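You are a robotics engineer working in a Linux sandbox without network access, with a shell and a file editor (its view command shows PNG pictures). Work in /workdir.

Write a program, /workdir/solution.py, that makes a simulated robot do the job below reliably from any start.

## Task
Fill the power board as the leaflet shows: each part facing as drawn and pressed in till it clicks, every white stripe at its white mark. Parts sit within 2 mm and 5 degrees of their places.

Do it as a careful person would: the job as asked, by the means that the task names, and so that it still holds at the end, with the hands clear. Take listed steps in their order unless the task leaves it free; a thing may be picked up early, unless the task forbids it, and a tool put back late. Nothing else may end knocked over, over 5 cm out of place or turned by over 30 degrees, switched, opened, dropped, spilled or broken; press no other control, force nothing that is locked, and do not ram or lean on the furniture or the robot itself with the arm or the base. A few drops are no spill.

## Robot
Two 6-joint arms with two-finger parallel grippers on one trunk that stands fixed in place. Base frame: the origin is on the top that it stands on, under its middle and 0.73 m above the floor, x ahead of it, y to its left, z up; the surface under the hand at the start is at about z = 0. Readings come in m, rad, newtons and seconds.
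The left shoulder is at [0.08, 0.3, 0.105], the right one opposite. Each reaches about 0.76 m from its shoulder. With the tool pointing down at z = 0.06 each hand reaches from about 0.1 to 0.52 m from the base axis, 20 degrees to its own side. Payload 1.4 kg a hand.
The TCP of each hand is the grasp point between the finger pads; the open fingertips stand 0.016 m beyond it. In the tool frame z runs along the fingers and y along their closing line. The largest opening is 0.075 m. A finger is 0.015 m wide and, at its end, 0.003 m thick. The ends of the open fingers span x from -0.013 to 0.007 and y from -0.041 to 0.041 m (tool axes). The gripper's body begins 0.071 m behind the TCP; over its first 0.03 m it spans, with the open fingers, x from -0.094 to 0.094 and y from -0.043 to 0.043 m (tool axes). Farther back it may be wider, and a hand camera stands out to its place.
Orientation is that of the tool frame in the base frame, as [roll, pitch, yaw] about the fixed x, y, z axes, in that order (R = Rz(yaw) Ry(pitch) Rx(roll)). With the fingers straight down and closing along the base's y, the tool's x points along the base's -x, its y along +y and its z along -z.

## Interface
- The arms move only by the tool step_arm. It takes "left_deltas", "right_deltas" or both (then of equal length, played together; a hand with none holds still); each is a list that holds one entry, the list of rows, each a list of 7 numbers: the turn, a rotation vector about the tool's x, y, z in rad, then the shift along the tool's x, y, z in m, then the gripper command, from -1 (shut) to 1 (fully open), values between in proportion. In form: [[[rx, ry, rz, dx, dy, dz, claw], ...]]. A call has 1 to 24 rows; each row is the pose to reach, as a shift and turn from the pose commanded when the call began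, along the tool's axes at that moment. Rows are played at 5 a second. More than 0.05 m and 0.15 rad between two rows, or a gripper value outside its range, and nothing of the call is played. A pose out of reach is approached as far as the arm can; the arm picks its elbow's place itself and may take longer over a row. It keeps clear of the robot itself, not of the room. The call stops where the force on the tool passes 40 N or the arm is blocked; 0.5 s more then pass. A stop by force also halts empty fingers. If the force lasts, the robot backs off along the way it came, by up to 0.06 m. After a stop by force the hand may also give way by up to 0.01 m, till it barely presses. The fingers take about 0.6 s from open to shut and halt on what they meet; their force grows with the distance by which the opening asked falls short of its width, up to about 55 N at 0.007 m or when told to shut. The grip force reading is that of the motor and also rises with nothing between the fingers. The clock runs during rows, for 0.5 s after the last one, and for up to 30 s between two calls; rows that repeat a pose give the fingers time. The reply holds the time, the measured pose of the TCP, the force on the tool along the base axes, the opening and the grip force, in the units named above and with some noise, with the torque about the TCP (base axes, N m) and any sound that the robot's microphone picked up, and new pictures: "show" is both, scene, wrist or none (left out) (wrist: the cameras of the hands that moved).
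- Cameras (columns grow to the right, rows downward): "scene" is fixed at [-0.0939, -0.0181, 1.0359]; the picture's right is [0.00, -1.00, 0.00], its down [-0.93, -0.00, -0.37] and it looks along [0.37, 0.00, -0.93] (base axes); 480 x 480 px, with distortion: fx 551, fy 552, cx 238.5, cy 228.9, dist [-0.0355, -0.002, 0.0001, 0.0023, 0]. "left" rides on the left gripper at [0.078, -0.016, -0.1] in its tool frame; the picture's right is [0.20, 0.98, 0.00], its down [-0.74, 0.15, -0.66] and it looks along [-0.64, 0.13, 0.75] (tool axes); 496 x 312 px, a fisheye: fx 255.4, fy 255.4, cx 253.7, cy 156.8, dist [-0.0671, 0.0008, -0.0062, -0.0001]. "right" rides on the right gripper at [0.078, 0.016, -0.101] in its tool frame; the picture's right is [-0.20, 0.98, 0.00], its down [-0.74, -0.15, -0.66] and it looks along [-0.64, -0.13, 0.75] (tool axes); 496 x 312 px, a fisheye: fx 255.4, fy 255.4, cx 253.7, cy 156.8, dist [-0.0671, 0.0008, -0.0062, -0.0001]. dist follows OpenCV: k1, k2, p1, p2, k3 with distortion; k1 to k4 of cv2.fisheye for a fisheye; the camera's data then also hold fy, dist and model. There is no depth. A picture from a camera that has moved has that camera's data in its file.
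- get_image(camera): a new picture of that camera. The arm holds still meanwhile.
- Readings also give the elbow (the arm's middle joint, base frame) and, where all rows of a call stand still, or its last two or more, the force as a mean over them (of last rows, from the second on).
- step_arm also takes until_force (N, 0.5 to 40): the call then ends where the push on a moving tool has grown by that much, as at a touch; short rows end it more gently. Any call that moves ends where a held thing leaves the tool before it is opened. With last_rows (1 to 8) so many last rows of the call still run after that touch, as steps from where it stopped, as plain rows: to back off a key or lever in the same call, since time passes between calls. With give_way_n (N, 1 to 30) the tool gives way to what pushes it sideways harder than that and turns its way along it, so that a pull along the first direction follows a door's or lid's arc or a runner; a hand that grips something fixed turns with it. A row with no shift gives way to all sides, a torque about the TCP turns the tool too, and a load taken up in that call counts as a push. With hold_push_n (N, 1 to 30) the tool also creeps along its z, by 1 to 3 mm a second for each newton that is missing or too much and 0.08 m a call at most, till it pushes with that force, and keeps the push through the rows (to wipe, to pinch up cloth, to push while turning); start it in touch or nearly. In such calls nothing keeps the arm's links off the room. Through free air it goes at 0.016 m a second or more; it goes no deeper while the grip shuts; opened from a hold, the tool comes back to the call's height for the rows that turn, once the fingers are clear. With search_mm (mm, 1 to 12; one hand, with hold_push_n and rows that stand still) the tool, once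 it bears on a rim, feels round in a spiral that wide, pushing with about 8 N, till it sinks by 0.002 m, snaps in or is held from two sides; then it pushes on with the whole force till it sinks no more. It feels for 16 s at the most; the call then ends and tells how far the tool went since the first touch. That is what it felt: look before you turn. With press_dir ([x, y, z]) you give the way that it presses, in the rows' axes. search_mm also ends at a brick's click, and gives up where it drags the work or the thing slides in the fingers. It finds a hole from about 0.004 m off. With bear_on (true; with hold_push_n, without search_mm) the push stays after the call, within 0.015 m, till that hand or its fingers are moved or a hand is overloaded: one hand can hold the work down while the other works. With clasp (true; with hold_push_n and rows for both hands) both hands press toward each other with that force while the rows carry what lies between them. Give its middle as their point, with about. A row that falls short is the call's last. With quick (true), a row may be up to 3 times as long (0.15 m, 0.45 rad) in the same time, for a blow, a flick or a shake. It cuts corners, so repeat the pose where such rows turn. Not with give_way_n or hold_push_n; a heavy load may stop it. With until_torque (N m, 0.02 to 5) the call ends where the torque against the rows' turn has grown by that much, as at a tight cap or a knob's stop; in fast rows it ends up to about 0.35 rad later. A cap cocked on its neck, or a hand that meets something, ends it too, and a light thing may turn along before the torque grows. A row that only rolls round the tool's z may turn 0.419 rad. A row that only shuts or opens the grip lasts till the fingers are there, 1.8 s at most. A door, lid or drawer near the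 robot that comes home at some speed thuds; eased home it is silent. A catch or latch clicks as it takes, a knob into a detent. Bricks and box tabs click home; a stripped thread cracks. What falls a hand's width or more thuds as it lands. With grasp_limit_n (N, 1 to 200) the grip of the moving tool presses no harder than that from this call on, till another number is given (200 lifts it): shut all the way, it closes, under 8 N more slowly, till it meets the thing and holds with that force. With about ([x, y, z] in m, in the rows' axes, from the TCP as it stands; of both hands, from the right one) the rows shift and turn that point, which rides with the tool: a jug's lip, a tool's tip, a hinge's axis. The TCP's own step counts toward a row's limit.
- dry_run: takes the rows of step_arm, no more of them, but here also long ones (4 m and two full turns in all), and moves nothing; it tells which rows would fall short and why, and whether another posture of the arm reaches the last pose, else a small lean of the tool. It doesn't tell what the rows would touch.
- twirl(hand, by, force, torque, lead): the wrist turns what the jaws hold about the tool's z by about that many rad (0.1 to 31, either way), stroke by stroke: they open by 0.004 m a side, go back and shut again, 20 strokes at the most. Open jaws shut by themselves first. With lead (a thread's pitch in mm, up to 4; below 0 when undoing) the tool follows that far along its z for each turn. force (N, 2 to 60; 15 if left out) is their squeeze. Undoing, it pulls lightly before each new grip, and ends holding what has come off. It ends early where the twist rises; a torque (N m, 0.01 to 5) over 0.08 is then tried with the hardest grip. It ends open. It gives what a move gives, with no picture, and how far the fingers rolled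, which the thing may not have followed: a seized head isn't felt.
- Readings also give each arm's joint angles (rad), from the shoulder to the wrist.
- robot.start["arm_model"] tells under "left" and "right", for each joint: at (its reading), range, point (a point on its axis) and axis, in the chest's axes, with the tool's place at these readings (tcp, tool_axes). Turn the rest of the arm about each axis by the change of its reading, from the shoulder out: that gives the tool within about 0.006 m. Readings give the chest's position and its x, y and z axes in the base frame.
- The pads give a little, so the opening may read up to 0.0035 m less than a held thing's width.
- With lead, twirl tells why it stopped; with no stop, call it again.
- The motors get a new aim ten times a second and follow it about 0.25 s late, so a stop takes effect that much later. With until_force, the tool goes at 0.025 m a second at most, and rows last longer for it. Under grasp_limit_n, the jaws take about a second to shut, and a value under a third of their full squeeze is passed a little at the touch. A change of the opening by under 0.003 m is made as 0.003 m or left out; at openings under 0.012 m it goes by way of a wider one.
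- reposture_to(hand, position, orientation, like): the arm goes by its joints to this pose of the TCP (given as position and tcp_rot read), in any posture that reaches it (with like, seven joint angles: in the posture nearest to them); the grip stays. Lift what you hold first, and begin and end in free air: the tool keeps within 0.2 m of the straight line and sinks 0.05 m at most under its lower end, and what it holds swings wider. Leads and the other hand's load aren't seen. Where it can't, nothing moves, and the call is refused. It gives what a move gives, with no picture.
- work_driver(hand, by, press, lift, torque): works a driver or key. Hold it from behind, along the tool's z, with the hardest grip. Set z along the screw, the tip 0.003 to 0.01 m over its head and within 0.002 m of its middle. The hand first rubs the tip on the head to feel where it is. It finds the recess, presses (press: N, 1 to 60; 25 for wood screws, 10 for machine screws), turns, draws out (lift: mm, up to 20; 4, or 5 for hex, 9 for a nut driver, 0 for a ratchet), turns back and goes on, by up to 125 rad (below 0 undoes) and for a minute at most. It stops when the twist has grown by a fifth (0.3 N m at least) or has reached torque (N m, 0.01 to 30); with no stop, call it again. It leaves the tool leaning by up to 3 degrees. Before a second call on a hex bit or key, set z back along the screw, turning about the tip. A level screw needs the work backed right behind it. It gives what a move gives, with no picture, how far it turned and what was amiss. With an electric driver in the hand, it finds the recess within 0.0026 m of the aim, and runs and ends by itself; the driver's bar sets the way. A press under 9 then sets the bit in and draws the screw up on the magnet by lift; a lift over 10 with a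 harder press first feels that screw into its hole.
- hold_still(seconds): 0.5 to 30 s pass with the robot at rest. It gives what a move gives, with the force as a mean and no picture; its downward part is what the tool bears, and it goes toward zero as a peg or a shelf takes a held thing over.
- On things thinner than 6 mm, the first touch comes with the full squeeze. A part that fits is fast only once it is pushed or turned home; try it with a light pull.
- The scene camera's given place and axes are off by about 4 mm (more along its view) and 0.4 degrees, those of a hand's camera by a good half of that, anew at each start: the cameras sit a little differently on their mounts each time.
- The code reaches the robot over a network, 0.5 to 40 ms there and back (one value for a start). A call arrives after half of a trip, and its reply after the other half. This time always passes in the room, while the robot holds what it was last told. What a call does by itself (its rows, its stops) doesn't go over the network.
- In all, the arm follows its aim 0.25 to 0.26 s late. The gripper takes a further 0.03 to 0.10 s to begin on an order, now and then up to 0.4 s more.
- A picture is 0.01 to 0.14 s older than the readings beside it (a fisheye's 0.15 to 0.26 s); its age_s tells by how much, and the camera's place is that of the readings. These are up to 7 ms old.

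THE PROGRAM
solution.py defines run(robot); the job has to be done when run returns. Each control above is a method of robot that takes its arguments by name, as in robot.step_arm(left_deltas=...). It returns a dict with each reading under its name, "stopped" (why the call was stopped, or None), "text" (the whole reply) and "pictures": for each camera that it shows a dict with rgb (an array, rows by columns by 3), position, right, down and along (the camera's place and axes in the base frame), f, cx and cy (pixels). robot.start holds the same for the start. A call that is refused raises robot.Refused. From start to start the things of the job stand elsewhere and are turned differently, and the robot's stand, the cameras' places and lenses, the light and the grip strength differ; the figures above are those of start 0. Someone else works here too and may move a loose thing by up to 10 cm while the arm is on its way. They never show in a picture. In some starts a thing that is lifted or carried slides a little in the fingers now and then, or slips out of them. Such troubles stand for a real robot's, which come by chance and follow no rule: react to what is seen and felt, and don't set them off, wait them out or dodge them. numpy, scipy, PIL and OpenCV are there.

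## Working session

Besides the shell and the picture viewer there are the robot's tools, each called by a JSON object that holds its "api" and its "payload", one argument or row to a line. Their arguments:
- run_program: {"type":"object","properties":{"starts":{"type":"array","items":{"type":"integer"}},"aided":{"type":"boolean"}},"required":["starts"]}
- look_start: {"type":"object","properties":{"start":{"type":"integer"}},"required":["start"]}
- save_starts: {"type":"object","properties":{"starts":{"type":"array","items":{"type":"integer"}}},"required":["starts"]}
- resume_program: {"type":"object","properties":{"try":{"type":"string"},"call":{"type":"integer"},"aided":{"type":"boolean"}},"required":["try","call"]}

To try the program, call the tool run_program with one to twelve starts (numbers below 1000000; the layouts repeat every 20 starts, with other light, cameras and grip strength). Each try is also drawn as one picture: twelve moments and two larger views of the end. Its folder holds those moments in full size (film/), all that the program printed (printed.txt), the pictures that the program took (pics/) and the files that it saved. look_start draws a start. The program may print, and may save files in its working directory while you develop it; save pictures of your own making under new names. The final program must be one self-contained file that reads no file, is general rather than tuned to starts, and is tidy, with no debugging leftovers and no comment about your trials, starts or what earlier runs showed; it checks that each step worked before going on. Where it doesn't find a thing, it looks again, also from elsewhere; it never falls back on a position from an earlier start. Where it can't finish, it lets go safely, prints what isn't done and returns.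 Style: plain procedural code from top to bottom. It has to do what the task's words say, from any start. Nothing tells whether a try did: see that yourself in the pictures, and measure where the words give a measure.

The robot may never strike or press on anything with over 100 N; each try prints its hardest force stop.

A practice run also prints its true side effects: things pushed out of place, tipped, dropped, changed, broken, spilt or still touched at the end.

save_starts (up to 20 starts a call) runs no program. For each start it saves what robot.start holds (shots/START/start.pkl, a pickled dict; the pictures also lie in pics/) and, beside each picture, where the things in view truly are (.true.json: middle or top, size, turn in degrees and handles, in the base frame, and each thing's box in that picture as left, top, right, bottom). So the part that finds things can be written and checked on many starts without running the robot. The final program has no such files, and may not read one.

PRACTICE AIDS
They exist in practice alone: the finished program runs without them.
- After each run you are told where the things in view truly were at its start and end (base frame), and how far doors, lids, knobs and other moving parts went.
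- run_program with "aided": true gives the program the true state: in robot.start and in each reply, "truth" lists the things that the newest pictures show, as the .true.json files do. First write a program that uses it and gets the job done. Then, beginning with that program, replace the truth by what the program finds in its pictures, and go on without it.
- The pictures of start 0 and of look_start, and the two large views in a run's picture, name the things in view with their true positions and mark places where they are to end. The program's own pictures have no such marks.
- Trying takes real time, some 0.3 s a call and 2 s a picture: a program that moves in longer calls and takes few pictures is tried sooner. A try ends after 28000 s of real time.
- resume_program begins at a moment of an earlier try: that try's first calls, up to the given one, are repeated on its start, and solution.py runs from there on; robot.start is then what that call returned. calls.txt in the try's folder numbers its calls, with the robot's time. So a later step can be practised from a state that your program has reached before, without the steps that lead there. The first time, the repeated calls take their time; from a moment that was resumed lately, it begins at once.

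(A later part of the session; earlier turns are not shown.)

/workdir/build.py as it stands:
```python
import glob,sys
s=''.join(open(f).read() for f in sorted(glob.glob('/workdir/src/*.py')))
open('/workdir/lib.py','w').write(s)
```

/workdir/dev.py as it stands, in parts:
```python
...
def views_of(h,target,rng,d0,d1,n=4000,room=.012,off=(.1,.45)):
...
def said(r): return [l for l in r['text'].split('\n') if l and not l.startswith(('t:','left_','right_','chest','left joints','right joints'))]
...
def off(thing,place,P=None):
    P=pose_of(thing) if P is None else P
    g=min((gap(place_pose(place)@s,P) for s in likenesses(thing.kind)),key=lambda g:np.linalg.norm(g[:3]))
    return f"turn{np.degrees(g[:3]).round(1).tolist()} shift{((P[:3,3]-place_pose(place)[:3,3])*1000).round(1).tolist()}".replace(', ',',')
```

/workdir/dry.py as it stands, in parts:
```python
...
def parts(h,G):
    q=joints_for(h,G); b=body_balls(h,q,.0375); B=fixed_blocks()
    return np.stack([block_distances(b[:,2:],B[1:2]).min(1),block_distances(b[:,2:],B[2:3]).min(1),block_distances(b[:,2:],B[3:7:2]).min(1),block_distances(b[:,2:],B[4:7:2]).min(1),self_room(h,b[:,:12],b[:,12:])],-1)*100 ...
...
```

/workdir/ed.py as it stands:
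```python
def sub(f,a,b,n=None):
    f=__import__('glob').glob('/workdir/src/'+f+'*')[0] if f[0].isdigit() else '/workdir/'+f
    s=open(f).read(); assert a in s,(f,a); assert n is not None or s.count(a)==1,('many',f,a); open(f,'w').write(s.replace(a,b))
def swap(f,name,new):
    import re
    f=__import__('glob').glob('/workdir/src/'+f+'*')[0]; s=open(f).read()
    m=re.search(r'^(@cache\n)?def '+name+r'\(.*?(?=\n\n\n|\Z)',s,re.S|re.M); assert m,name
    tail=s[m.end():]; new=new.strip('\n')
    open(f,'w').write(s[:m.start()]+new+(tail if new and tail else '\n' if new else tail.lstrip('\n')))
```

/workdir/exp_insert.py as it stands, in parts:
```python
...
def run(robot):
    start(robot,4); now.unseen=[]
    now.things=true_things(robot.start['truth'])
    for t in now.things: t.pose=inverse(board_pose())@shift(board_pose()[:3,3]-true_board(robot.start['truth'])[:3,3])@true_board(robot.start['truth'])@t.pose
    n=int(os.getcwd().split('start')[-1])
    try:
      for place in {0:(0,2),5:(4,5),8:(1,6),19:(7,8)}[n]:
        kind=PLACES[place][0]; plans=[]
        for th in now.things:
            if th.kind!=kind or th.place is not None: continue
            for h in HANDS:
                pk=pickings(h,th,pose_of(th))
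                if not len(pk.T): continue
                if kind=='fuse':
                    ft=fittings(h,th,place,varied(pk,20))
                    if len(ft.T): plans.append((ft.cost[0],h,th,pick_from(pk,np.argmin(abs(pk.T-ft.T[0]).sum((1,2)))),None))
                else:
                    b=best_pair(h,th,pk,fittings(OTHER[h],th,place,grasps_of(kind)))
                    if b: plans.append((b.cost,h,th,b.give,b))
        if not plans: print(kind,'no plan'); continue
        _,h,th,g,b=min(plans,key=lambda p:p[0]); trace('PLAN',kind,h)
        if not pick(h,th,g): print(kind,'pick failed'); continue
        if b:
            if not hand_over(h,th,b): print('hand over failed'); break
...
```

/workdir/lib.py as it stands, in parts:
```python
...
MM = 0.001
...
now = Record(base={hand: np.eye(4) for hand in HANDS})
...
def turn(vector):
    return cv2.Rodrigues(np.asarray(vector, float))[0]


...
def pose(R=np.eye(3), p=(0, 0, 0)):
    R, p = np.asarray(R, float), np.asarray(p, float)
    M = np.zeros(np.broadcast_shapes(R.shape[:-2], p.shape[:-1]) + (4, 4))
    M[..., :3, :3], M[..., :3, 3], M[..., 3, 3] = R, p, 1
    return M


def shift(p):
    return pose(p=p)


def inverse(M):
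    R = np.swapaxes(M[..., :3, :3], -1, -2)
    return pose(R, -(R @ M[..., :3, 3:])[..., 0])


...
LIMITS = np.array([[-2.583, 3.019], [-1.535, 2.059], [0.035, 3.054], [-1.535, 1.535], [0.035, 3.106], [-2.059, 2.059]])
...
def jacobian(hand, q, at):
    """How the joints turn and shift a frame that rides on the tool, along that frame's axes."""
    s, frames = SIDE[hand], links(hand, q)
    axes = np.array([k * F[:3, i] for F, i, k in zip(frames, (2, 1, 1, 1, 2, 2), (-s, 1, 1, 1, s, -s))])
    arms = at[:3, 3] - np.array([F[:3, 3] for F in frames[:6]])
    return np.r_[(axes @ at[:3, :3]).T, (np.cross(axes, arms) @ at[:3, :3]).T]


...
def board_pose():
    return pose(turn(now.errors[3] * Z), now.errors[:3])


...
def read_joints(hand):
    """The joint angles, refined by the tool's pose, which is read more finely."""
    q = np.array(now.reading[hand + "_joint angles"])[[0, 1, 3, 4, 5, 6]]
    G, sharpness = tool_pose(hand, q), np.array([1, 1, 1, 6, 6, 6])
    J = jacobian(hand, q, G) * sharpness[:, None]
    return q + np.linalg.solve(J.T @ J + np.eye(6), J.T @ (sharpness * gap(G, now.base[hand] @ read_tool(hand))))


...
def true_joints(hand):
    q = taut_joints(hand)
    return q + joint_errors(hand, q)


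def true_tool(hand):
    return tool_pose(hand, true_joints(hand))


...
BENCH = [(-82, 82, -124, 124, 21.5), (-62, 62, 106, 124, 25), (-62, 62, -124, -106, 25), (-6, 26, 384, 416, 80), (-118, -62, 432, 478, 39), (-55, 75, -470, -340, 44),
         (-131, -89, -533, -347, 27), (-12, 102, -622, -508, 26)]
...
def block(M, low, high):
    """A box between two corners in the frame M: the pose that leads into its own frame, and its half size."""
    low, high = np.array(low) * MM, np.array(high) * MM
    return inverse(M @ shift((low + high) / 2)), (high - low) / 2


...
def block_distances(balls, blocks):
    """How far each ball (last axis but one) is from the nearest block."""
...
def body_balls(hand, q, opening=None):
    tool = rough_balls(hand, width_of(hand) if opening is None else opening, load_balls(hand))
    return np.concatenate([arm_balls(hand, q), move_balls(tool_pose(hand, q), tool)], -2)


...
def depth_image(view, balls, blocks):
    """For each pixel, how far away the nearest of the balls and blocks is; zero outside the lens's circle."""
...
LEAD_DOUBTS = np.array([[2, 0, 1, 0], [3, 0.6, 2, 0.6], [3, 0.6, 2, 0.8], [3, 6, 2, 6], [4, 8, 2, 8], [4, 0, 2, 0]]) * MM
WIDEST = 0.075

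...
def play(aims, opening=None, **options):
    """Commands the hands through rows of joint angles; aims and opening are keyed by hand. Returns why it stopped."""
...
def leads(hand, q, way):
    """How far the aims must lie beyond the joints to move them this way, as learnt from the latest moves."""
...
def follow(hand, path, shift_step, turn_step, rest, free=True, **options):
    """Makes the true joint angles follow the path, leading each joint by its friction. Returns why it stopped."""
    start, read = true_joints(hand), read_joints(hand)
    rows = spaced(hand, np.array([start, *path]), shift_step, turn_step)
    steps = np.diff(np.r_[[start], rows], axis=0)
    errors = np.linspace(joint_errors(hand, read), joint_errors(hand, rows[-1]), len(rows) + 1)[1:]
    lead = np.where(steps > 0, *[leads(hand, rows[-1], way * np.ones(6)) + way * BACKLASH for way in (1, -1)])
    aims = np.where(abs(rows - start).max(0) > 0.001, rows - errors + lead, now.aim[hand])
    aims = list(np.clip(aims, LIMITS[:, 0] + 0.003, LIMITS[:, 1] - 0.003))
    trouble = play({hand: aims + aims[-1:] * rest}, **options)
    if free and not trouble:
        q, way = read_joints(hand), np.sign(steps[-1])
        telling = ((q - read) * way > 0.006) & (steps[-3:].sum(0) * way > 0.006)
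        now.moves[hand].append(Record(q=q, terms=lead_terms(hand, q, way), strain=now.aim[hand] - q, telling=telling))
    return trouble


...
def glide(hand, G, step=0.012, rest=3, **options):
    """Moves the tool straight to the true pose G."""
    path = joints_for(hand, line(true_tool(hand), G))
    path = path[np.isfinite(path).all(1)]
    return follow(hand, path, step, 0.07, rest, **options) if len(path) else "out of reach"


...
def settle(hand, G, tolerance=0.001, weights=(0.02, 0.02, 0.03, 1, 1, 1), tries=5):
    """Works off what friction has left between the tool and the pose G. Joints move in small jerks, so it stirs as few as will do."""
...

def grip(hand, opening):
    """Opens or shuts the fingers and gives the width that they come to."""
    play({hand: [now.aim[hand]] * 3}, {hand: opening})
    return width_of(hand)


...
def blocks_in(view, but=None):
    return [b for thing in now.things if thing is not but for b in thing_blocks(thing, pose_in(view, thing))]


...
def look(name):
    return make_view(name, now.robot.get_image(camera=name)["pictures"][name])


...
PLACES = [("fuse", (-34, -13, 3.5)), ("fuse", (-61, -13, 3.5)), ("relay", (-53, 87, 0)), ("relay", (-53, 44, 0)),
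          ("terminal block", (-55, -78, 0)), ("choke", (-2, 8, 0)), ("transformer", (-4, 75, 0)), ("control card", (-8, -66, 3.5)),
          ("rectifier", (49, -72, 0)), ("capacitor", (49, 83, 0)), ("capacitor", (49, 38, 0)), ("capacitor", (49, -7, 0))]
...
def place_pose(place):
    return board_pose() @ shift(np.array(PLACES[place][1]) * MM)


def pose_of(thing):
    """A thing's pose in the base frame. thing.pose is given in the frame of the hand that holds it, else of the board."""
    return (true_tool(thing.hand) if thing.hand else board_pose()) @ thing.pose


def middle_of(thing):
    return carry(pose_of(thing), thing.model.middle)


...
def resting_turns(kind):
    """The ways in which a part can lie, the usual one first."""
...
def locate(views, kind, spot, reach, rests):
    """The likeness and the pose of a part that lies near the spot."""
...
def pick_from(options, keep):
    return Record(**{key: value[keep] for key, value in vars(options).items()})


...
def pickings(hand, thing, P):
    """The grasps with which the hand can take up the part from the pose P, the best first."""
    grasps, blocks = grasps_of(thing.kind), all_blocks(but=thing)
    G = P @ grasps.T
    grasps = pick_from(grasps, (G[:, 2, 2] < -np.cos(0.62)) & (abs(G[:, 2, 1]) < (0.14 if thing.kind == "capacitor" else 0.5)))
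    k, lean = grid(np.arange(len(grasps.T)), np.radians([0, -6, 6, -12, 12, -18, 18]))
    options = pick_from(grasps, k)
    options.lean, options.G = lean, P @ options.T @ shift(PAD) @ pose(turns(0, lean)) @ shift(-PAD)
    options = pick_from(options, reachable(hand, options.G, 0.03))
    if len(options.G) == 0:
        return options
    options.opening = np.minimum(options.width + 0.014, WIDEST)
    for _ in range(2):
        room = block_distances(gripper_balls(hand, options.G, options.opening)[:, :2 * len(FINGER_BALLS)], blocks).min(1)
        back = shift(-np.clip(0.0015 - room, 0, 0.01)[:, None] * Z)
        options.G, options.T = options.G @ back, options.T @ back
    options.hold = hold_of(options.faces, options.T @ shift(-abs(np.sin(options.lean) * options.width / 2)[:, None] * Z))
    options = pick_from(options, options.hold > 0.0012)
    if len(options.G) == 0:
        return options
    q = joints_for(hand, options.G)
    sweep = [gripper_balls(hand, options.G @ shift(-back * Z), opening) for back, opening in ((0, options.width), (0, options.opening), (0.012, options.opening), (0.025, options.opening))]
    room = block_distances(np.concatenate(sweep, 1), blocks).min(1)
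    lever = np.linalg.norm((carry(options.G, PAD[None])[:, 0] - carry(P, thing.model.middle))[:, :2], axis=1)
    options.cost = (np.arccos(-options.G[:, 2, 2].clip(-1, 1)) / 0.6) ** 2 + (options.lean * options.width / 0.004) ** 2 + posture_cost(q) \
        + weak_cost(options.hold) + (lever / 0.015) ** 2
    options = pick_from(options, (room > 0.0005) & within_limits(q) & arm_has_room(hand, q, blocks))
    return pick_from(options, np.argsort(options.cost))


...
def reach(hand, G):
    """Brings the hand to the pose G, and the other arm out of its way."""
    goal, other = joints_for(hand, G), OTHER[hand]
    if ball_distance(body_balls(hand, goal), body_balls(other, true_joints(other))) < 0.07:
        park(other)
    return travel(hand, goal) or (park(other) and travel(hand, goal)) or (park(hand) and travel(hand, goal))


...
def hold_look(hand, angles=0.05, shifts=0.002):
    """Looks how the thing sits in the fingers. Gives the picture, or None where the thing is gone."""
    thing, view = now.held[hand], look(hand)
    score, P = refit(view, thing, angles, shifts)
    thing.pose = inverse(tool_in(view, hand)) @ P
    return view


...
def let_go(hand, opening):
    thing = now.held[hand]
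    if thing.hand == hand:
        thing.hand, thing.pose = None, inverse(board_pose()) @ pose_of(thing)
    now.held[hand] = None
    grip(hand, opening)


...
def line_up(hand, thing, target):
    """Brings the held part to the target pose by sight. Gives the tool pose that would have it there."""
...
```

```bash
cd /workdir; python - <<'E'
from ed import *
swap('25','fixed_blocks','''
def foot_blocks():
    return [block(shift([0.06, y, 0]), *box) for y in (-0.3, 0.3) for box in (((-40, -100, 0), (40, 100, 22)), ((-45, -45, 0), (55, 45, 140)))]


def fixed_blocks():
    """The table, the robot's feet and mast, and the fittings round the board."""
    level, base = board_pose() @ shift(-now.errors[2] * Z), np.eye(4)
    blocks = [block(base, (-2000, -2000, -500), (2000, 2000, 0)), block(base, (-45, -45, 0), (45, 45, 25)),
              block(base, (-25, -25, 0), (25, 25, 900)), *foot_blocks()]
    blocks += [block(level, (x0, y0, 0), (x1, y1, top)) for x0, x1, y0, y1, top in BENCH]
    return blocks + [block(level @ pose(turn(0.55 * Y), [0.176, y, 0]), (0, -213, 0), (200, 213, 320)) for y in (-0.57, 0, 0.57)]
''')
sub('50','''    room = block_distances(np.concatenate(sweep, 1), blocks).min(1)
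''','''    room = block_distances(np.concatenate(sweep, 1), blocks).min(1)
    crowding = np.clip(1 - block_distances(body_balls(hand, q, 0.05)[:, 8:], foot_blocks()).min(1) / 0.035, 0, 1)
''')
sub('50','+ (lever / 0.015) ** 2','+ (lever / 0.015) ** 2 + 12 * crowding ** 2')
sub('30','if free and not trouble:','if free and now.sure[hand] and not trouble:')
sub('30','WIDEST = 0.075','STIFFNESS = np.array([80, 80, 80, 10, 10, 10])\nWIDEST = 0.075')
sub('30','def grip(','''def push(hand, point, force, rows=5):
    """Bears on what the tool touches at the point with this force, by straining each joint as much as that takes."""
    q = read_joints(hand)
    strain = jacobian(hand, true_joints(hand), shift(point))[3:].T @ force / STIFFNESS
    way = np.clip(strain / 0.01, -1, 1) * [1, 1, 1, 0, 0, 0]
    aim = np.clip(q + strain + leads(hand, q, way), LIMITS[:, 0] + 0.003, LIMITS[:, 1] - 0.003)
    count = max(rows, int(abs(aim - now.aim[hand]).sum() / 0.1) + 1)
    return play({hand: [*np.linspace(now.aim[hand], aim, count + 1)[1:], aim]})


def grip(''')
s=open('exp_insert.py').read()
a=s.index("    up={"); b=s.index("    let_go(")
s=s[:a]+'''    up={'fuse':.010,'control card':.0075}.get(thing.kind,.005); rng=np.random.default_rng(0)
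    G=line_up(hand,thing,shift((up+.004)*Z)@target); hold_look(hand,.03,.001)
    G=board_pose()@shift((up+.004)*Z)@target@inverse(thing.pose)
    def where(): return (pose_of(thing)[:3,3]-place_pose(place)[:3,3])*1000
    def say(): return ','.join(f'{x:.1f}' for x in where())
    out=open('peck.txt','a'); print(thing.kind,hand,true_joints(hand).round(2),file=out)
    for k in range(16):
        o=np.r_[rng.uniform(-1.5,1.5,2),0]*MM*(k<14)
        glide(hand,shift(o+.004*Z)@G,.005,0); glide(hand,shift(o)@G,.003,0); settle(hand,shift(o)@G,.0006,(.03,.03,.05,1,1,.1),3); txt=f'aim {o[0]*1000:.1f},{o[1]*1000:.1f} hover {say()}'
        glide(hand,shift(-.009*Z)@true_tool(hand),.003,0,free=False); txt+=f' land {say()} f{now.reading[hand+"_ft_force"][2]:.0f}'
        if where()[2]>up*1000-2:
            a0=now.aim[hand].copy(); q=true_joints(hand); J=jacobian(hand,q,shift(pose_of(thing)[:3,3])); F=(1.2,1.8,2.6)[k%3]; txt+=f' wig{F}'
            for half in range(4):
                play({hand:[a0+J[3:].T@[F*np.cos(a),F*np.sin(a),0]/STIFFNESS for a in (np.arange(1,4)+3*half)*np.pi/6]}); txt+=' '+say()
                if where()[2]<up*1000-2.5: break
            play({hand:[a0]})
        print(txt,file=out,flush=True)
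        if k>=14 and where()[2]<up*1000-2: break
    for n in (4,8,12,16,20,24,28):
        stop=push(hand,pose_of(thing)[:3,3],-n*Z,2); s=said(now.reading)
        print('push',n,off(thing,place),now.reading[hand+'_ft_force'],s,file=out,flush=True)
        if stop or s: break
    print(thing.kind,n,s); push(hand,pose_of(thing)[:3,3],-.1*Z,2); print('relaxed',off(thing,place),file=out,flush=True)
'''+s[b:]
s=s.replace("{0:(0,2),5:(4,5),8:(1,6),19:(7,8)}","{0:(2,9),5:(0,4),8:(5,6),19:(7,8)}")
s=s.replace("plans.append((ft.cost[0],h,th,pick_from(pk,np.argmin(abs(pk.T-ft.T[0]).sum((1,2)))),None))","g=pick_from(pk,np.argmin(abs(pk.T-ft.T[0]).sum((1,2)))); plans.append((ft.cost[0]+g.cost,h,th,g,None))")
s=s.replace("kind=PLACES[place][0]; plans=[]\n","""kind=PLACES[place][0]; plans=[]
        if kind=='capacitor':
            th=[t for t in now.things if t.kind==kind][2]; c=middle_of(th); Gs,a=views_of('left',c,np.random.default_rng(0),.15,.2,room=.03); reach('left',Gs[a[:,2].argmin()])
            v=look('left'); v.depth=depth_image(v,v.balls,blocks_in(v,th)); t0=time.process_time(); sc,P=locate([v],kind,c*[1,1,0],.008,resting_turns(kind)); print('located',sc,time.process_time()-t0); th.pose=inverse(board_pose())@P
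            for t in now.things:
                if t.kind==kind and t is not th: t.place=-1
""")
open('exp_insert.py','w').write(s); open('solution.py','w').write(s)
E
python build.py; python fake.py 0 | tail -n 4
```

```text
 end turn[-1.9,9.2,-3.0] shift[-30.1,-5.4,-188.0]
located -0.6666666666666669 0.21877742499999897
capacitor no plan
sim 170.79999999999995 cpu 8.907373905181885
```

{"api": "run_program", "payload": {
  "starts": [0,5,8,19],
  "aided": true
}}

```text
start 0: the program ran to its end; ended at 557 s after 453 calls; force stops 0; side effects: none; picture: runs/014_start0/film.png
truly, at the start (base frame, m): striped capacitor middle [0.519, 0.27, 0.018], turned 100.0 degrees; striped capacitor middle [0.243, 0.341, 0.018], turned -178.0 degrees; striped capacitor middle [0.388, 0.305, 0.018], turned 48.0 degrees; board relay middle [0.465, 0.085, 0.008], turned -165.0 degrees; board relay middle [0.235, 0.142, 0.008], turned -107.0 degrees; ring choke middle [0.47, -0.06, 0.008], turned -154.0 degrees; finned rectifier middle [0.359, -0.29, 0.016], turned 151.0 degrees; board transformer middle [0.496, -0.326, 0.022], turned 3.0 degrees; terminal block middle [0.163, -0.032, 0.008], turned 64.0 degrees; cartridge fuse middle [0.206, -0.041, 0.005], turned 95.0 degrees; cartridge fuse middle [0.135, -0.192, 0.005], turned 118.0 degrees; control card middle [0.166, -0.116, 0.006], turned -45.0 degrees; gas nozzle middle [0.36, 0.4, 0.039], turned -90.0 degrees; pink parts pad middle [0.363, 0.187, 0.006], turned -94.0 degrees; grey parts pad middle [0.35, -0.205, 0.011], turned -90.0 degrees; fan housing middle [0.36, -0.405, 0.021], turned -90.0 degrees
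truly, at the end (base frame, m): striped capacitor middle [0.519, 0.27, 0.018], turned 100.0 degrees; striped capacitor middle [0.243, 0.341, 0.018], turned -178.0 degrees; striped capacitor middle [0.396, 0.076, 0.047], turned 28.0 degrees; board relay middle [0.297, 0.087, 0.029], turned -90.0 degrees; board relay middle [0.235, 0.142, 0.008], turned -107.0 degrees; ring choke middle [0.47, -0.06, 0.008], turned -154.0 degrees; finned rectifier middle [0.359, -0.29, 0.016], turned 151.0 degrees; board transformer middle [0.496, -0.326, 0.022], turned 3.0 degrees; terminal block middle [0.163, -0.032, 0.008], turned 64.0 degrees; cartridge fuse middle [0.206, -0.041, 0.005], turned 95.0 degrees; cartridge fuse middle [0.135, -0.192, 0.005], turned 118.0 degrees; control card middle [0.166, -0.116, 0.006], turned -45.0 degrees; pink parts pad middle [0.363, 0.187, 0.006], turned -94.0 degrees; gas nozzle middle [0.36, 0.4, 0.039], turned -90.0 degrees; copper contact tip middle [0.26, 0.455, 0.021], turned -90.0 degrees; contact tip rack middle [0.26, 0.455, 0.006], turned -90.0 degrees
l 67 l 72 l 59 l 65 r 56 r 2 r 60 r 57 [348, 1, 21, 3, -5, 11, 9, 59, -12, -17, -3, 2, 1, 2, 2, 0, 0, 0, 5, 6, 4, -15, 0, 13, 1, -2, -7, 8, 7, 4, -23, 15, -7, 1, 1, -1, 0, 2, 0, 0, 6, 7, -5, -13, 0, 1, -1, -2]
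relay 16 ['heard: snap']
 end turn[1.2,0.4,1.6] shift[-0.4,1.9,-2.3]
located 1.3665013877200831 0.12889541500000057
capacitor 28 ['stops so far: 1', 'stopped in row 3 (right hand): the arm was blocked; the commanded pose is now the measured one']
 end turn[-1.1,-0.1,0.4] shift[1.4,-1.0,2.8]

start 5: the program ran to its end; ended at 435 s after 344 calls; force stops 0; side effects: none; picture: runs/014_start5/film.png
truly, at the start (base frame, m): striped capacitor middle [0.2, 0.14, 0.018], turned -99.0 degrees; striped capacitor middle [0.503, 0.092, 0.018], turned 127.0 degrees; striped capacitor middle [0.348, 0.305, 0.018], turned 139.0 degrees; board relay middle [0.509, 0.267, 0.008], turned -119.0 degrees; board relay middle [0.471, 0.019, 0.008], turned -179.0 degrees; ring choke middle [0.258, 0.147, 0.028], turned -118.0 degrees; finned rectifier middle [0.16, -0.22, 0.013], turned -138.0 degrees; board transformer middle [0.462, -0.305, 0.022], turned -134.0 degrees; terminal block middle [0.209, 0.0, 0.008], turned -141.0 degrees; cartridge fuse middle [0.255, 0.023, 0.005], turned 88.0 degrees; cartridge fuse middle [0.382, -0.302, 0.005], turned -40.0 degrees; control card middle [0.183, -0.091, 0.006], turned 166.0 degrees; gas nozzle middle [0.36, 0.4, 0.039], turned -90.0 degrees; pink parts pad middle [0.346, 0.207, 0.006], turned -93.0 degrees; grey parts pad middle [0.35, -0.205, 0.011], turned -90.0 degrees; fan housing middle [0.36, -0.405, 0.021], turned -90.0 degrees
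truly, at the end (base frame, m): striped capacitor middle [0.2, 0.14, 0.018], turned -99.0 degrees; striped capacitor middle [0.503, 0.092, 0.018], turned 127.0 degrees; striped capacitor middle [0.348, 0.305, 0.018], turned 139.0 degrees; board relay middle [0.509, 0.267, 0.008], turned -119.0 degrees; board relay middle [0.471, 0.019, 0.008], turned -179.0 degrees; ring choke middle [0.247, 0.156, 0.028], turned -122.0 degrees; finned rectifier middle [0.16, -0.22, 0.013], turned -138.0 degrees; board transformer middle [0.462, -0.305, 0.022], turned -134.0 degrees; terminal block middle [0.253, -0.073, 0.008], turned -120.0 degrees; cartridge fuse middle [0.255, 0.023, 0.005], turned 88.0 degrees; cartridge fuse middle [0.316, -0.012, 0.029], turned 90.0 degrees; control card middle [0.183, -0.091, 0.006], turned 166.0 degrees; gas nozzle middle [0.36, 0.4, 0.039], turned -90.0 degrees; copper contact tip middle [0.26, 0.455, 0.021], turned -90.0 degrees; grey parts pad middle [0.35, -0.205, 0.011], turned -90.0 degrees; contact tip rack middle [0.26, 0.455, 0.006], turned -90.0 degrees
l 57 l 2 l 51 l 64 r 66 r 52 r 65 r 65 [353, 2, 21, 0, -8, 11, -4, -57, -15, -16, 3, 2, 4, -3, -1, -4, 1, -1, 5, 7, 6, -18, 0, -14, 1, 0, -11, 6, 1, -14, -13, 88, -3, 2, 1, 2, 0, -2, 1, 0, 5, 6, -5, -17, -1, -2, -1, 0]
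fuse 12 ['heard: snap']
 end turn[-0.5,0.2,0.6] shift[-0.6,1.9,0.1]
terminal block 28 []
 end turn[-0.7,-1.4,-0.1] shift[-2.0,-1.6,4.3]

start 8: the program ran to its end; ended at 80 s after 54 calls; force stops 0; side effects: pcb choke is still touched; picture: runs/014_start8/film.png
truly, at the start (base frame, m): striped capacitor middle [0.169, 0.128, 0.018], turned 75.0 degrees; striped capacitor middle [0.349, 0.337, 0.018], turned 96.0 degrees; striped capacitor middle [0.278, 0.324, 0.018], turned -166.0 degrees; board relay middle [0.5, 0.195, 0.008], turned 116.0 degrees; board relay middle [0.194, -0.021, 0.008], turned -109.0 degrees; ring choke middle [0.478, 0.259, 0.008], turned 47.0 degrees; finned rectifier middle [0.18, -0.12, 0.013], turned 81.0 degrees; board transformer middle [0.465, 0.018, 0.022], turned -111.0 degrees; terminal block middle [0.134, -0.23, 0.008], turned -174.0 degrees; cartridge fuse middle [0.246, -0.053, 0.005], turned 11.0 degrees; cartridge fuse middle [0.506, -0.301, 0.005], turned 178.0 degrees; control card middle [0.237, 0.1, 0.006], turned 167.0 degrees; gas nozzle middle [0.36, 0.4, 0.039], turned -90.0 degrees; pink parts pad middle [0.35, 0.205, 0.006], turned -90.0 degrees; grey parts pad middle [0.35, -0.205, 0.011], turned -90.0 degrees; fan housing middle [0.36, -0.405, 0.021], turned -90.0 degrees
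truly, at the end (base frame, m): striped capacitor middle [0.169, 0.128, 0.018], turned 75.0 degrees; striped capacitor middle [0.349, 0.337, 0.018], turned 96.0 degrees; striped capacitor middle [0.278, 0.324, 0.018], turned -166.0 degrees; board relay middle [0.5, 0.195, 0.008], turned 116.0 degrees; board relay middle [0.194, -0.021, 0.008], turned -109.0 degrees; ring choke middle [0.183, -0.067, 0.114], turned -2.0 degrees; finned rectifier middle [0.18, -0.12, 0.013], turned 81.0 degrees; board transformer middle [0.465, 0.018, 0.022], turned -111.0 degrees; terminal block middle [0.134, -0.23, 0.008], turned -174.0 degrees; cartridge fuse middle [0.246, -0.053, 0.005], turned 11.0 degrees; cartridge fuse middle [0.506, -0.301, 0.005], turned 178.0 degrees; control card middle [0.237, 0.1, 0.006], turned 167.0 degrees; grey parts pad middle [0.35, -0.205, 0.011], turned -90.0 degrees; pink parts pad middle [0.35, 0.205, 0.006], turned -90.0 degrees; push rivet middle [0.24, -0.372, 0.014], turned -90.0 degrees; push rivet middle [0.24, -0.417, 0.014], turned -90.0 degrees
l 52 l 65 l 43 l 62 r 69 r 57 r 67 r 65 [349, 0, 21, 3, 2, 5, 6, 26, 7, -66, -1, 3, 3, 0, -1, 3, 0, 0, 5, 5, 3, -13, 0, 7, -3, -2, 5, 5, 4, 28, 33, -11, 0, -2, -1, -1, -1, -1, 1, 0, 6, 6, -5, -15, 0, 6, 3, 0]
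no fitting

start 19: the program ran to its end; ended at 471 s after 376 calls; force stops 0; side effects: none; picture: runs/014_start19/film.png
truly, at the start (base frame, m): striped capacitor middle [0.464, 0.052, 0.018], turned 54.0 degrees; striped capacitor middle [0.492, 0.379, 0.018], turned -34.0 degrees; striped capacitor middle [0.185, 0.277, 0.018], turned -24.0 degrees; board relay middle [0.199, 0.156, 0.008], turned -127.0 degrees; board relay middle [0.476, 0.198, 0.008], turned 11.0 degrees; ring choke middle [0.411, 0.383, 0.013], turned 12.0 degrees; finned rectifier middle [0.137, -0.109, 0.013], turned 3.0 degrees; board transformer middle [0.171, -0.012, 0.022], turned 10.0 degrees; terminal block middle [0.501, -0.069, 0.008], turned -72.0 degrees; cartridge fuse middle [0.254, -0.021, 0.005], turned 133.0 degrees; cartridge fuse middle [0.151, 0.165, 0.005], turned 103.0 degrees; control card middle [0.313, -0.128, 0.018], turned -91.0 degrees; fan housing middle [0.36, -0.305, 0.021], turned -90.0 degrees; pink parts pad middle [0.35, 0.305, 0.006], turned -90.0 degrees; push rivet middle [0.24, -0.272, 0.014], turned -90.0 degrees; push rivet middle [0.24, -0.317, 0.014], turned -90.0 degrees
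truly, at the end (base frame, m): striped capacitor middle [0.464, 0.052, 0.018], turned 54.0 degrees; striped capacitor middle [0.492, 0.379, 0.018], turned -34.0 degrees; striped capacitor middle [0.185, 0.277, 0.018], turned -24.0 degrees; board relay middle [0.199, 0.156, 0.008], turned -127.0 degrees; board relay middle [0.476, 0.198, 0.008], turned 11.0 degrees; ring choke middle [0.411, 0.383, 0.013], turned 12.0 degrees; finned rectifier middle [0.4, 0.028, 0.038], turned -90.0 degrees; board transformer middle [0.171, -0.012, 0.022], turned 10.0 degrees; terminal block middle [0.501, -0.069, 0.008], turned -72.0 degrees; cartridge fuse middle [0.254, -0.021, 0.005], turned 133.0 degrees; cartridge fuse middle [0.151, 0.165, 0.005], turned 103.0 degrees; control card middle [0.337, 0.034, 0.044], turned -90.0 degrees; grey parts pad middle [0.362, -0.109, 0.011], turned -89.0 degrees; push rivet middle [0.24, -0.272, 0.014], turned -90.0 degrees; power board leaflet middle [0.624, 0.1, 0.133], turned -90.0 degrees; rivet rack middle [0.24, -0.34, 0.008], turned -90.0 degrees
l 60 l 63 l 64 l 61 r 58 r 46 r 64 r 67 [351, 95, 21, -4, -8, 5, 3, -23, -48, -2, -2, 2, 2, -1, 2, -1, 1, 0, 5, 6, 5, -17, 0, -3, 0, -1, 2, 5, 3, -25, 27, -14, -3, -2, -1, -1, 1, 0, 1, 0, 6, 8, -6, -16, 0, -8, 0, -1]
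control card 8 ['heard: snap']
 end turn[-1.2,-3.5,1.1] shift[2.5,0.7,2.5]
rectifier 20 ['heard: snap']
 end turn[0.1,0.8,-0.2] shift[1.1,0.1,-0.2]
```

```bash
cd /workdir; cat runs/014_start19/peck.txt runs/014_start5/peck.txt | cut -c1-135
```

```text
control card right [ 0.87  0.69  1.12  1.22  1.46 -0.7 ]
aim 0.4,-0.7 hover 1.3,-1.6,13.0 land 0.7,-2.5,8.6 f4 wig1.2 3.4,-0.2,8.9 2.3,-0.8,8.8 0.5,-5.3,8.9 6.5,-2.5,8.5
aim -1.4,-1.5 hover -1.3,-1.3,10.1 land -1.0,0.6,4.4 f1
aim 0.9,1.2 hover 1.1,0.5,13.2 land -0.0,-0.0,8.7 f2 wig2.6 2.1,5.8,9.3 -3.4,3.5,8.6 -2.9,-2.6,8.8 12.7,0.0,9.5
aim 0.3,0.7 hover 0.4,0.3,12.9 land -0.4,-0.6,7.5 f3 wig1.2 -1.0,2.9,7.5 -1.5,2.2,7.0 -0.1,-0.2,6.7 -0.4,0.5,6.8
aim 0.1,1.3 hover 0.3,0.9,10.6 land 0.0,0.9,8.6 f2 wig1.8 1.3,3.1,8.9 1.6,2.1,8.8 -1.0,-4.6,8.4 9.1,3.9,8.5
aim 0.9,-1.5 hover 0.8,-1.3,9.2 land 0.6,-1.1,9.0 f9 wig2.6 0.2,-0.0,9.0 0.1,-1.4,8.7 1.0,-2.1,8.8 1.7,-1.2,8.8
aim 1.1,-1.4 hover 1.6,-1.9,14.7 land 0.9,-2.8,9.0 f2 wig1.2 1.2,0.1,9.3 1.4,-0.4,9.3 0.7,-1.7,8.9 2.3,-2.1,9.2
aim 0.7,-1.0 hover 0.5,-0.2,9.9 land 0.2,-0.2,9.0 f10 wig1.8 -0.0,0.6,8.8 -0.2,0.2,9.1 -0.1,0.2,8.8 -0.8,1.3,8.7
aim 1.1,0.1 hover 1.6,-0.3,12.2 land 1.1,-0.7,8.8 f2 wig2.6 10.5,16.8,8.9 3.0,10.8,6.9 4.6,-11.2,6.2 15.6,0.1,6.5
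aim -0.6,-0.2 hover -0.4,-0.6,11.4 land -1.0,0.5,6.4 f2 wig1.2 -1.2,0.9,6.5 -1.4,0.7,6.6 -0.5,-0.3,6.3 -0.7,0.4,6.4
aim -1.4,-1.1 hover -1.4,-1.3,9.4 land -1.3,0.7,3.3 f4
aim 0.5,0.4 hover 0.1,0.7,8.7 land -1.3,1.0,2.7 f6
aim 0.3,-0.3 hover 0.8,-0.9,13.1 land 0.3,-1.3,8.8 f2 wig1.2 2.5,1.3,9.0 2.0,1.5,9.2 2.0,-3.4,8.6 3.1,-3.2,8.9
aim 1.5,1.4 hover 1.8,2.0,12.5 land 1.3,2.0,8.7 f2 wig1.8 3.7,17.8,9.0 2.8,15.8,7.8 4.2,4.0,7.5 7.5,7.8,7.8
aim 0.0,0.0 hover 0.1,0.1,11.4 land -0.2,1.1,8.3 f2 wig2.6 -0.5,7.2,9.0 -2.5,10.5,8.2 -1.4,-1.1,7.4 0.2,0.1,7.3
aim 0.0,-0.0 hover -0.4,0.2,10.6 land -0.7,0.4,3.9 f2
push 4 turn[-0.3,0.1,-0.1] shift[-0.9,0.3,2.5] [1.3, 1.5, 6.1] []
push 8 turn[-0.4,0.3,-0.0] shift[-1.3,0.6,0.9] [1.2, 1.4, 10.2] ['heard: snap']
relaxed turn[-0.2,0.3,-0.2] shift[-0.9,0.9,1.7]
rectifier left [0.67 0.68 1.1  1.23 1.67 0.66]
aim 0.4,-0.7 hover 0.7,-0.6,9.3 land 0.9,-0.5,2.8 f2
aim -1.4,-1.5 hover -1.5,-1.4,11.0 land -1.2,-1.0,4.9 f1 wig1.8 1.5,1.1,4.0 -0.8,1.1,3.8 0.2,-2.2,4.6 9.9,-7.5,6.1
aim 0.9,1.2 hover 1.2,1.6,4.8 land 1.1,1.5,4.5 f10 wig2.6 1.4,2.5,4.2 -0.1,1.1,4.3 0.7,0.5,4.6 2.2,1.9,4.3
aim 0.3,0.7 hover 0.7,1.2,9.3 land 1.2,-0.1,1.4 f1
aim 0.1,1.3 hover 0.4,1.1,10.0 land 1.4,0.4,2.9 f1
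aim 0.9,-1.5 hover -0.1,-0.8,9.7 land 0.3,-1.0,3.8 f2 wig2.6 2.0,1.9,3.7 -2.1,0.8,3.9 -0.7,-2.3,3.9 3.1,-1.2,4.1
aim 1.1,-1.4 hover 1.0,-1.8,6.7 land 1.4,-0.3,1.3 f2
aim 0.7,-1.0 hover 0.3,-1.6,13.9 land 0.6,-1.7,6.7 f1 wig1.8 2.5,5.0,4.8 -8.1,4.0,5.0 0.0,-9.2,5.2 10.8,-7.4,5.4
aim 1.1,0.1 hover 0.7,-0.6,14.9 land 1.5,-0.2,7.6 f1 wig2.6 3.5,13.4,5.6 -13.3,5.0,5.3 0.2,-13.4,5.4 17.4,-5.7,5.7
aim -0.6,-0.2 hover -0.9,-0.2,9.8 land -0.6,0.6,4.6 f2 wig1.2 2.3,1.3,3.7 1.0,2.0,3.8 1.1,-1.2,3.7 2.2,-0.5,3.7
aim -1.4,-1.1 hover -1.8,-1.1,10.5 land -2.9,-0.5,4.6 f1 wig1.8 1.5,0.9,4.6 -0.7,1.3,4.4 -0.5,-2.1,4.3 2.5,-2.3,4.5
aim 0.5,0.4 hover 0.1,0.5,8.6 land -1.4,1.3,4.1 f4 wig2.6 2.7,9.4,4.5 -8.5,6.2,4.3 -2.2,-5.0,5.0 19.8,-7.1,5.5
aim 0.3,-0.3 hover -0.5,-1.2,10.1 land -1.3,-0.4,4.4 f2 wig1.2 2.7,1.5,4.2 -0.6,1.6,4.3 -1.2,-0.7,4.8 7.2,-4.8,4.9
aim 1.5,1.4 hover 1.2,0.8,10.4 land -0.0,1.4,4.5 f0 wig1.8 2.1,1.1,4.4 -0.4,1.2,4.1 -0.2,-1.8,4.4 2.2,-2.1,4.2
aim 0.0,0.0 hover 0.3,-0.1,7.1 land 1.1,-0.3,0.7 f3
push 4 turn[-0.2,-0.0,-0.5] shift[0.2,-1.1,0.8] [1.7, -0.7, 6.9] []
push 8 turn[-0.2,0.0,-0.5] shift[0.3,-0.5,-0.0] [0.0, -0.4, 9.7] []
push 12 turn[-0.1,0.1,-0.7] shift[-0.7,-1.5,-0.6] [1.6, -1.0, 15.5] []
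push 16 turn[-0.0,0.2,-0.6] shift[-0.8,-1.2,-1.3] [-0.8, 0.8, 17.9] []
push 20 turn[0.1,0.2,-0.6] shift[-0.7,-0.7,-2.6] [-0.7, 1.2, 23.1] ['heard: snap']
relaxed turn[-0.2,0.0,-0.4] shift[1.1,-0.7,-0.4]
fuse right [ 0.79  0.58  1.35  1.2   1.29 -0.79]
aim 0.4,-0.7 hover -0.6,-0.7,12.2 land -0.5,-1.4,7.2 f6
aim -1.4,-1.5 hover -2.4,-1.1,14.8 land -3.6,-1.3,8.5 f6 wig1.8 -0.1,5.4,6.0
aim 0.9,1.2 hover 0.1,1.5,15.0 land -0.5,1.6,5.9 f2
aim 0.3,0.7 hover -0.5,0.7,14.8 land 0.0,0.6,5.7 f1
aim 0.1,1.3 hover -0.6,0.2,12.2 land -0.1,0.7,4.8 f6
aim 0.9,-1.5 hover 2.1,-3.0,16.8 land 0.7,-4.1,9.7 f4 wig2.6 0.8,-3.2,9.6 -0.5,-4.4,9.5 0.3,-5.5,9.4 1.9,-4.2,9.2
aim 1.1,-1.4 hover 0.4,-1.1,14.6 land 1.1,-0.8,9.5 f7 wig1.2 0.6,-0.1,9.7 0.2,-0.5,9.7 -0.2,-0.5,9.7 0.3,0.0,9.6
aim 0.7,-1.0 hover -0.7,-1.0,15.2 land -0.6,-1.9,7.4 f6
aim 1.1,0.1 hover -0.2,0.3,13.0 land 0.1,1.0,5.0 f6
aim -0.6,-0.2 hover -0.9,-0.1,15.1 land -0.1,0.8,5.2 f4
aim -1.4,-1.1 hover -2.6,-1.2,15.3 land -2.8,-1.1,7.6 f4
aim 0.5,0.4 hover -1.7,0.8,11.4 land 0.1,1.0,4.7 f6
aim 0.3,-0.3 hover -0.4,-0.9,16.3 land -1.0,-0.5,7.9 f4
aim 1.5,1.4 hover 0.8,1.4,13.5 land 0.4,1.4,5.2 f3
aim 0.0,0.0 hover -0.6,0.4,15.1 land 0.2,0.7,5.8 f0
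push 4 turn[-0.5,0.1,-0.1] shift[0.5,0.1,4.3] [2.7, 1.5, 6.6] []
push 8 turn[-0.5,0.1,-0.3] shift[0.8,0.6,2.2] [-0.6, -0.4, 9.8] []
push 12 turn[-0.4,0.0,-0.4] shift[0.6,1.0,-1.1] [-1.5, -1.0, 13.3] ['heard: snap']
relaxed turn[-0.7,0.0,-0.3] shift[-0.2,1.9,-0.0]
terminal block right [ 0.84  0.38  1.65  1.14  1.57 -0.72]
aim 0.4,-0.7 hover 0.4,-0.3,7.0 land 1.1,-0.8,3.6 f8 wig1.2 0.8,-0.2,3.8 0.5,-0.7,3.8 1.0,-1.3,3.7 1.0,-0.3,3.6
aim -1.4,-1.5 hover -1.5,-1.6,7.1 land -0.8,-2.6,3.7 f8 wig1.8 -0.7,-2.5,3.7 -1.4,-3.3,3.7 -1.2,-4.2,3.7 -0.4,-3.0,3.6
aim 0.9,1.2 hover 0.8,1.7,9.3 land 0.7,2.0,0.2 f3
aim 0.3,0.7 hover -0.3,1.0,9.1 land -1.3,1.7,3.6 f7 wig1.2 -0.9,1.5,3.5 -1.6,1.4,3.6 -1.2,1.4,3.5 -0.8,1.8,3.5
aim 0.1,1.3 hover 0.1,1.3,8.0 land 0.2,1.0,2.9 f6
aim 0.9,-1.5 hover 1.1,-1.6,8.6 land -0.3,-3.2,3.8 f7 wig2.6 0.3,-1.0,3.8 -1.0,-2.4,3.9 -0.3,-4.9,4.0 2.6,-3.4,3.8
aim 1.1,-1.4 hover 1.2,-1.7,10.1 land 0.9,-2.4,3.7 f7 wig1.2 0.6,-1.8,3.7 0.3,-2.2,3.6 -0.1,-2.5,3.6 0.8,-1.8,3.7
aim 0.7,-1.0 hover 0.2,-1.0,8.7 land -0.7,-2.3,3.8 f6 wig1.8 -0.3,-1.4,3.6 -1.4,-2.4,3.9 -0.6,-3.3,3.9 0.9,-2.6,3.7
aim 1.1,0.1 hover 1.2,-1.5,6.4 land 1.7,-1.5,3.6 f8 wig2.6 1.4,-0.3,3.6 0.2,-1.5,3.8 0.9,-2.6,3.8 3.7,-1.6,3.4
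aim -0.6,-0.2 hover -0.7,-0.1,9.8 land -1.7,-1.0,3.7 f6 wig1.2 -1.1,-0.9,3.8 -1.6,-1.3,3.8 -1.9,-1.9,3.9 -0.8,-1.4,3.8
aim -1.4,-1.1 hover -1.1,0.4,10.2 land -1.7,-0.1,3.6 f6 wig1.8 -2.3,0.9,3.4 -2.9,0.1,3.7 -2.6,-0.8,3.7 -1.5,0.3,3.5
aim 0.5,0.4 hover 0.4,0.2,6.7 land -0.4,-0.2,3.7 f10 wig2.6 -0.8,0.7,3.5 -2.4,-0.1,3.4 -1.4,-1.7,3.8 0.0,-0.0,3.5
aim 0.3,-0.3 hover 0.1,-0.3,8.3 land -0.5,-0.9,3.4 f7 wig1.2 -0.7,0.2,3.5 -1.2,-0.3,3.4 -0.9,-0.9,3.6 -0.4,-0.2,3.5
aim 1.5,1.4 hover 1.4,1.3,6.9 land 1.5,-0.1,3.7 f7 wig1.8 1.1,0.9,3.7 0.5,-0.0,3.6 1.1,-0.8,3.7 1.6,0.4,3.7
aim 0.0,0.0 hover 0.3,0.1,10.5 land -0.3,-0.4,3.5 f4 wig2.6 -0.4,0.7,3.5 -2.4,-0.6,3.7 -1.2,-1.9,3.7 3.3,-0.7,3.6
aim 0.0,-0.0 hover -0.1,-0.2,10.2 land -0.4,-0.8,3.8 f4 wig1.2 0.4,-1.1,3.8 -0.2,-1.6,3.8 0.1,-2.2,3.8 0.8,-1.6,3.7
push 4 turn[-0.6,-0.7,1.0] shift[-0.6,-0.6,3.7] [1.4, 1.1, 7.5] []
push 8 turn[-0.4,-0.6,0.9] shift[-0.5,-0.5,3.3] [1.4, 1.3, 12.0] []
push 12 turn[-0.5,-0.5,0.9] shift[-0.7,-0.5,3.0] [0.7, -0.1, 15.8] []
push 16 turn[-0.5,-0.5,0.9] shift[-0.8,-0.4,2.7] [0.2, 0.2, 18.3] []
push 20 turn[-0.6,-0.4,0.8] shift[-1.8,-0.5,2.0] [1.3, 1.0, 23.9] []
push 24 turn[-0.8,-0.2,0.9] shift[-2.6,-1.2,0.6] [-0.3, -1.4, 26.4] []
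push 28 turn[-1.1,0.2,0.8] shift[-3.2,-2.0,-2.2] [1.4, 0.1, 29.4] []
relaxed turn[-0.7,-0.7,0.8] shift[-0.4,-1.8,4.1]
```

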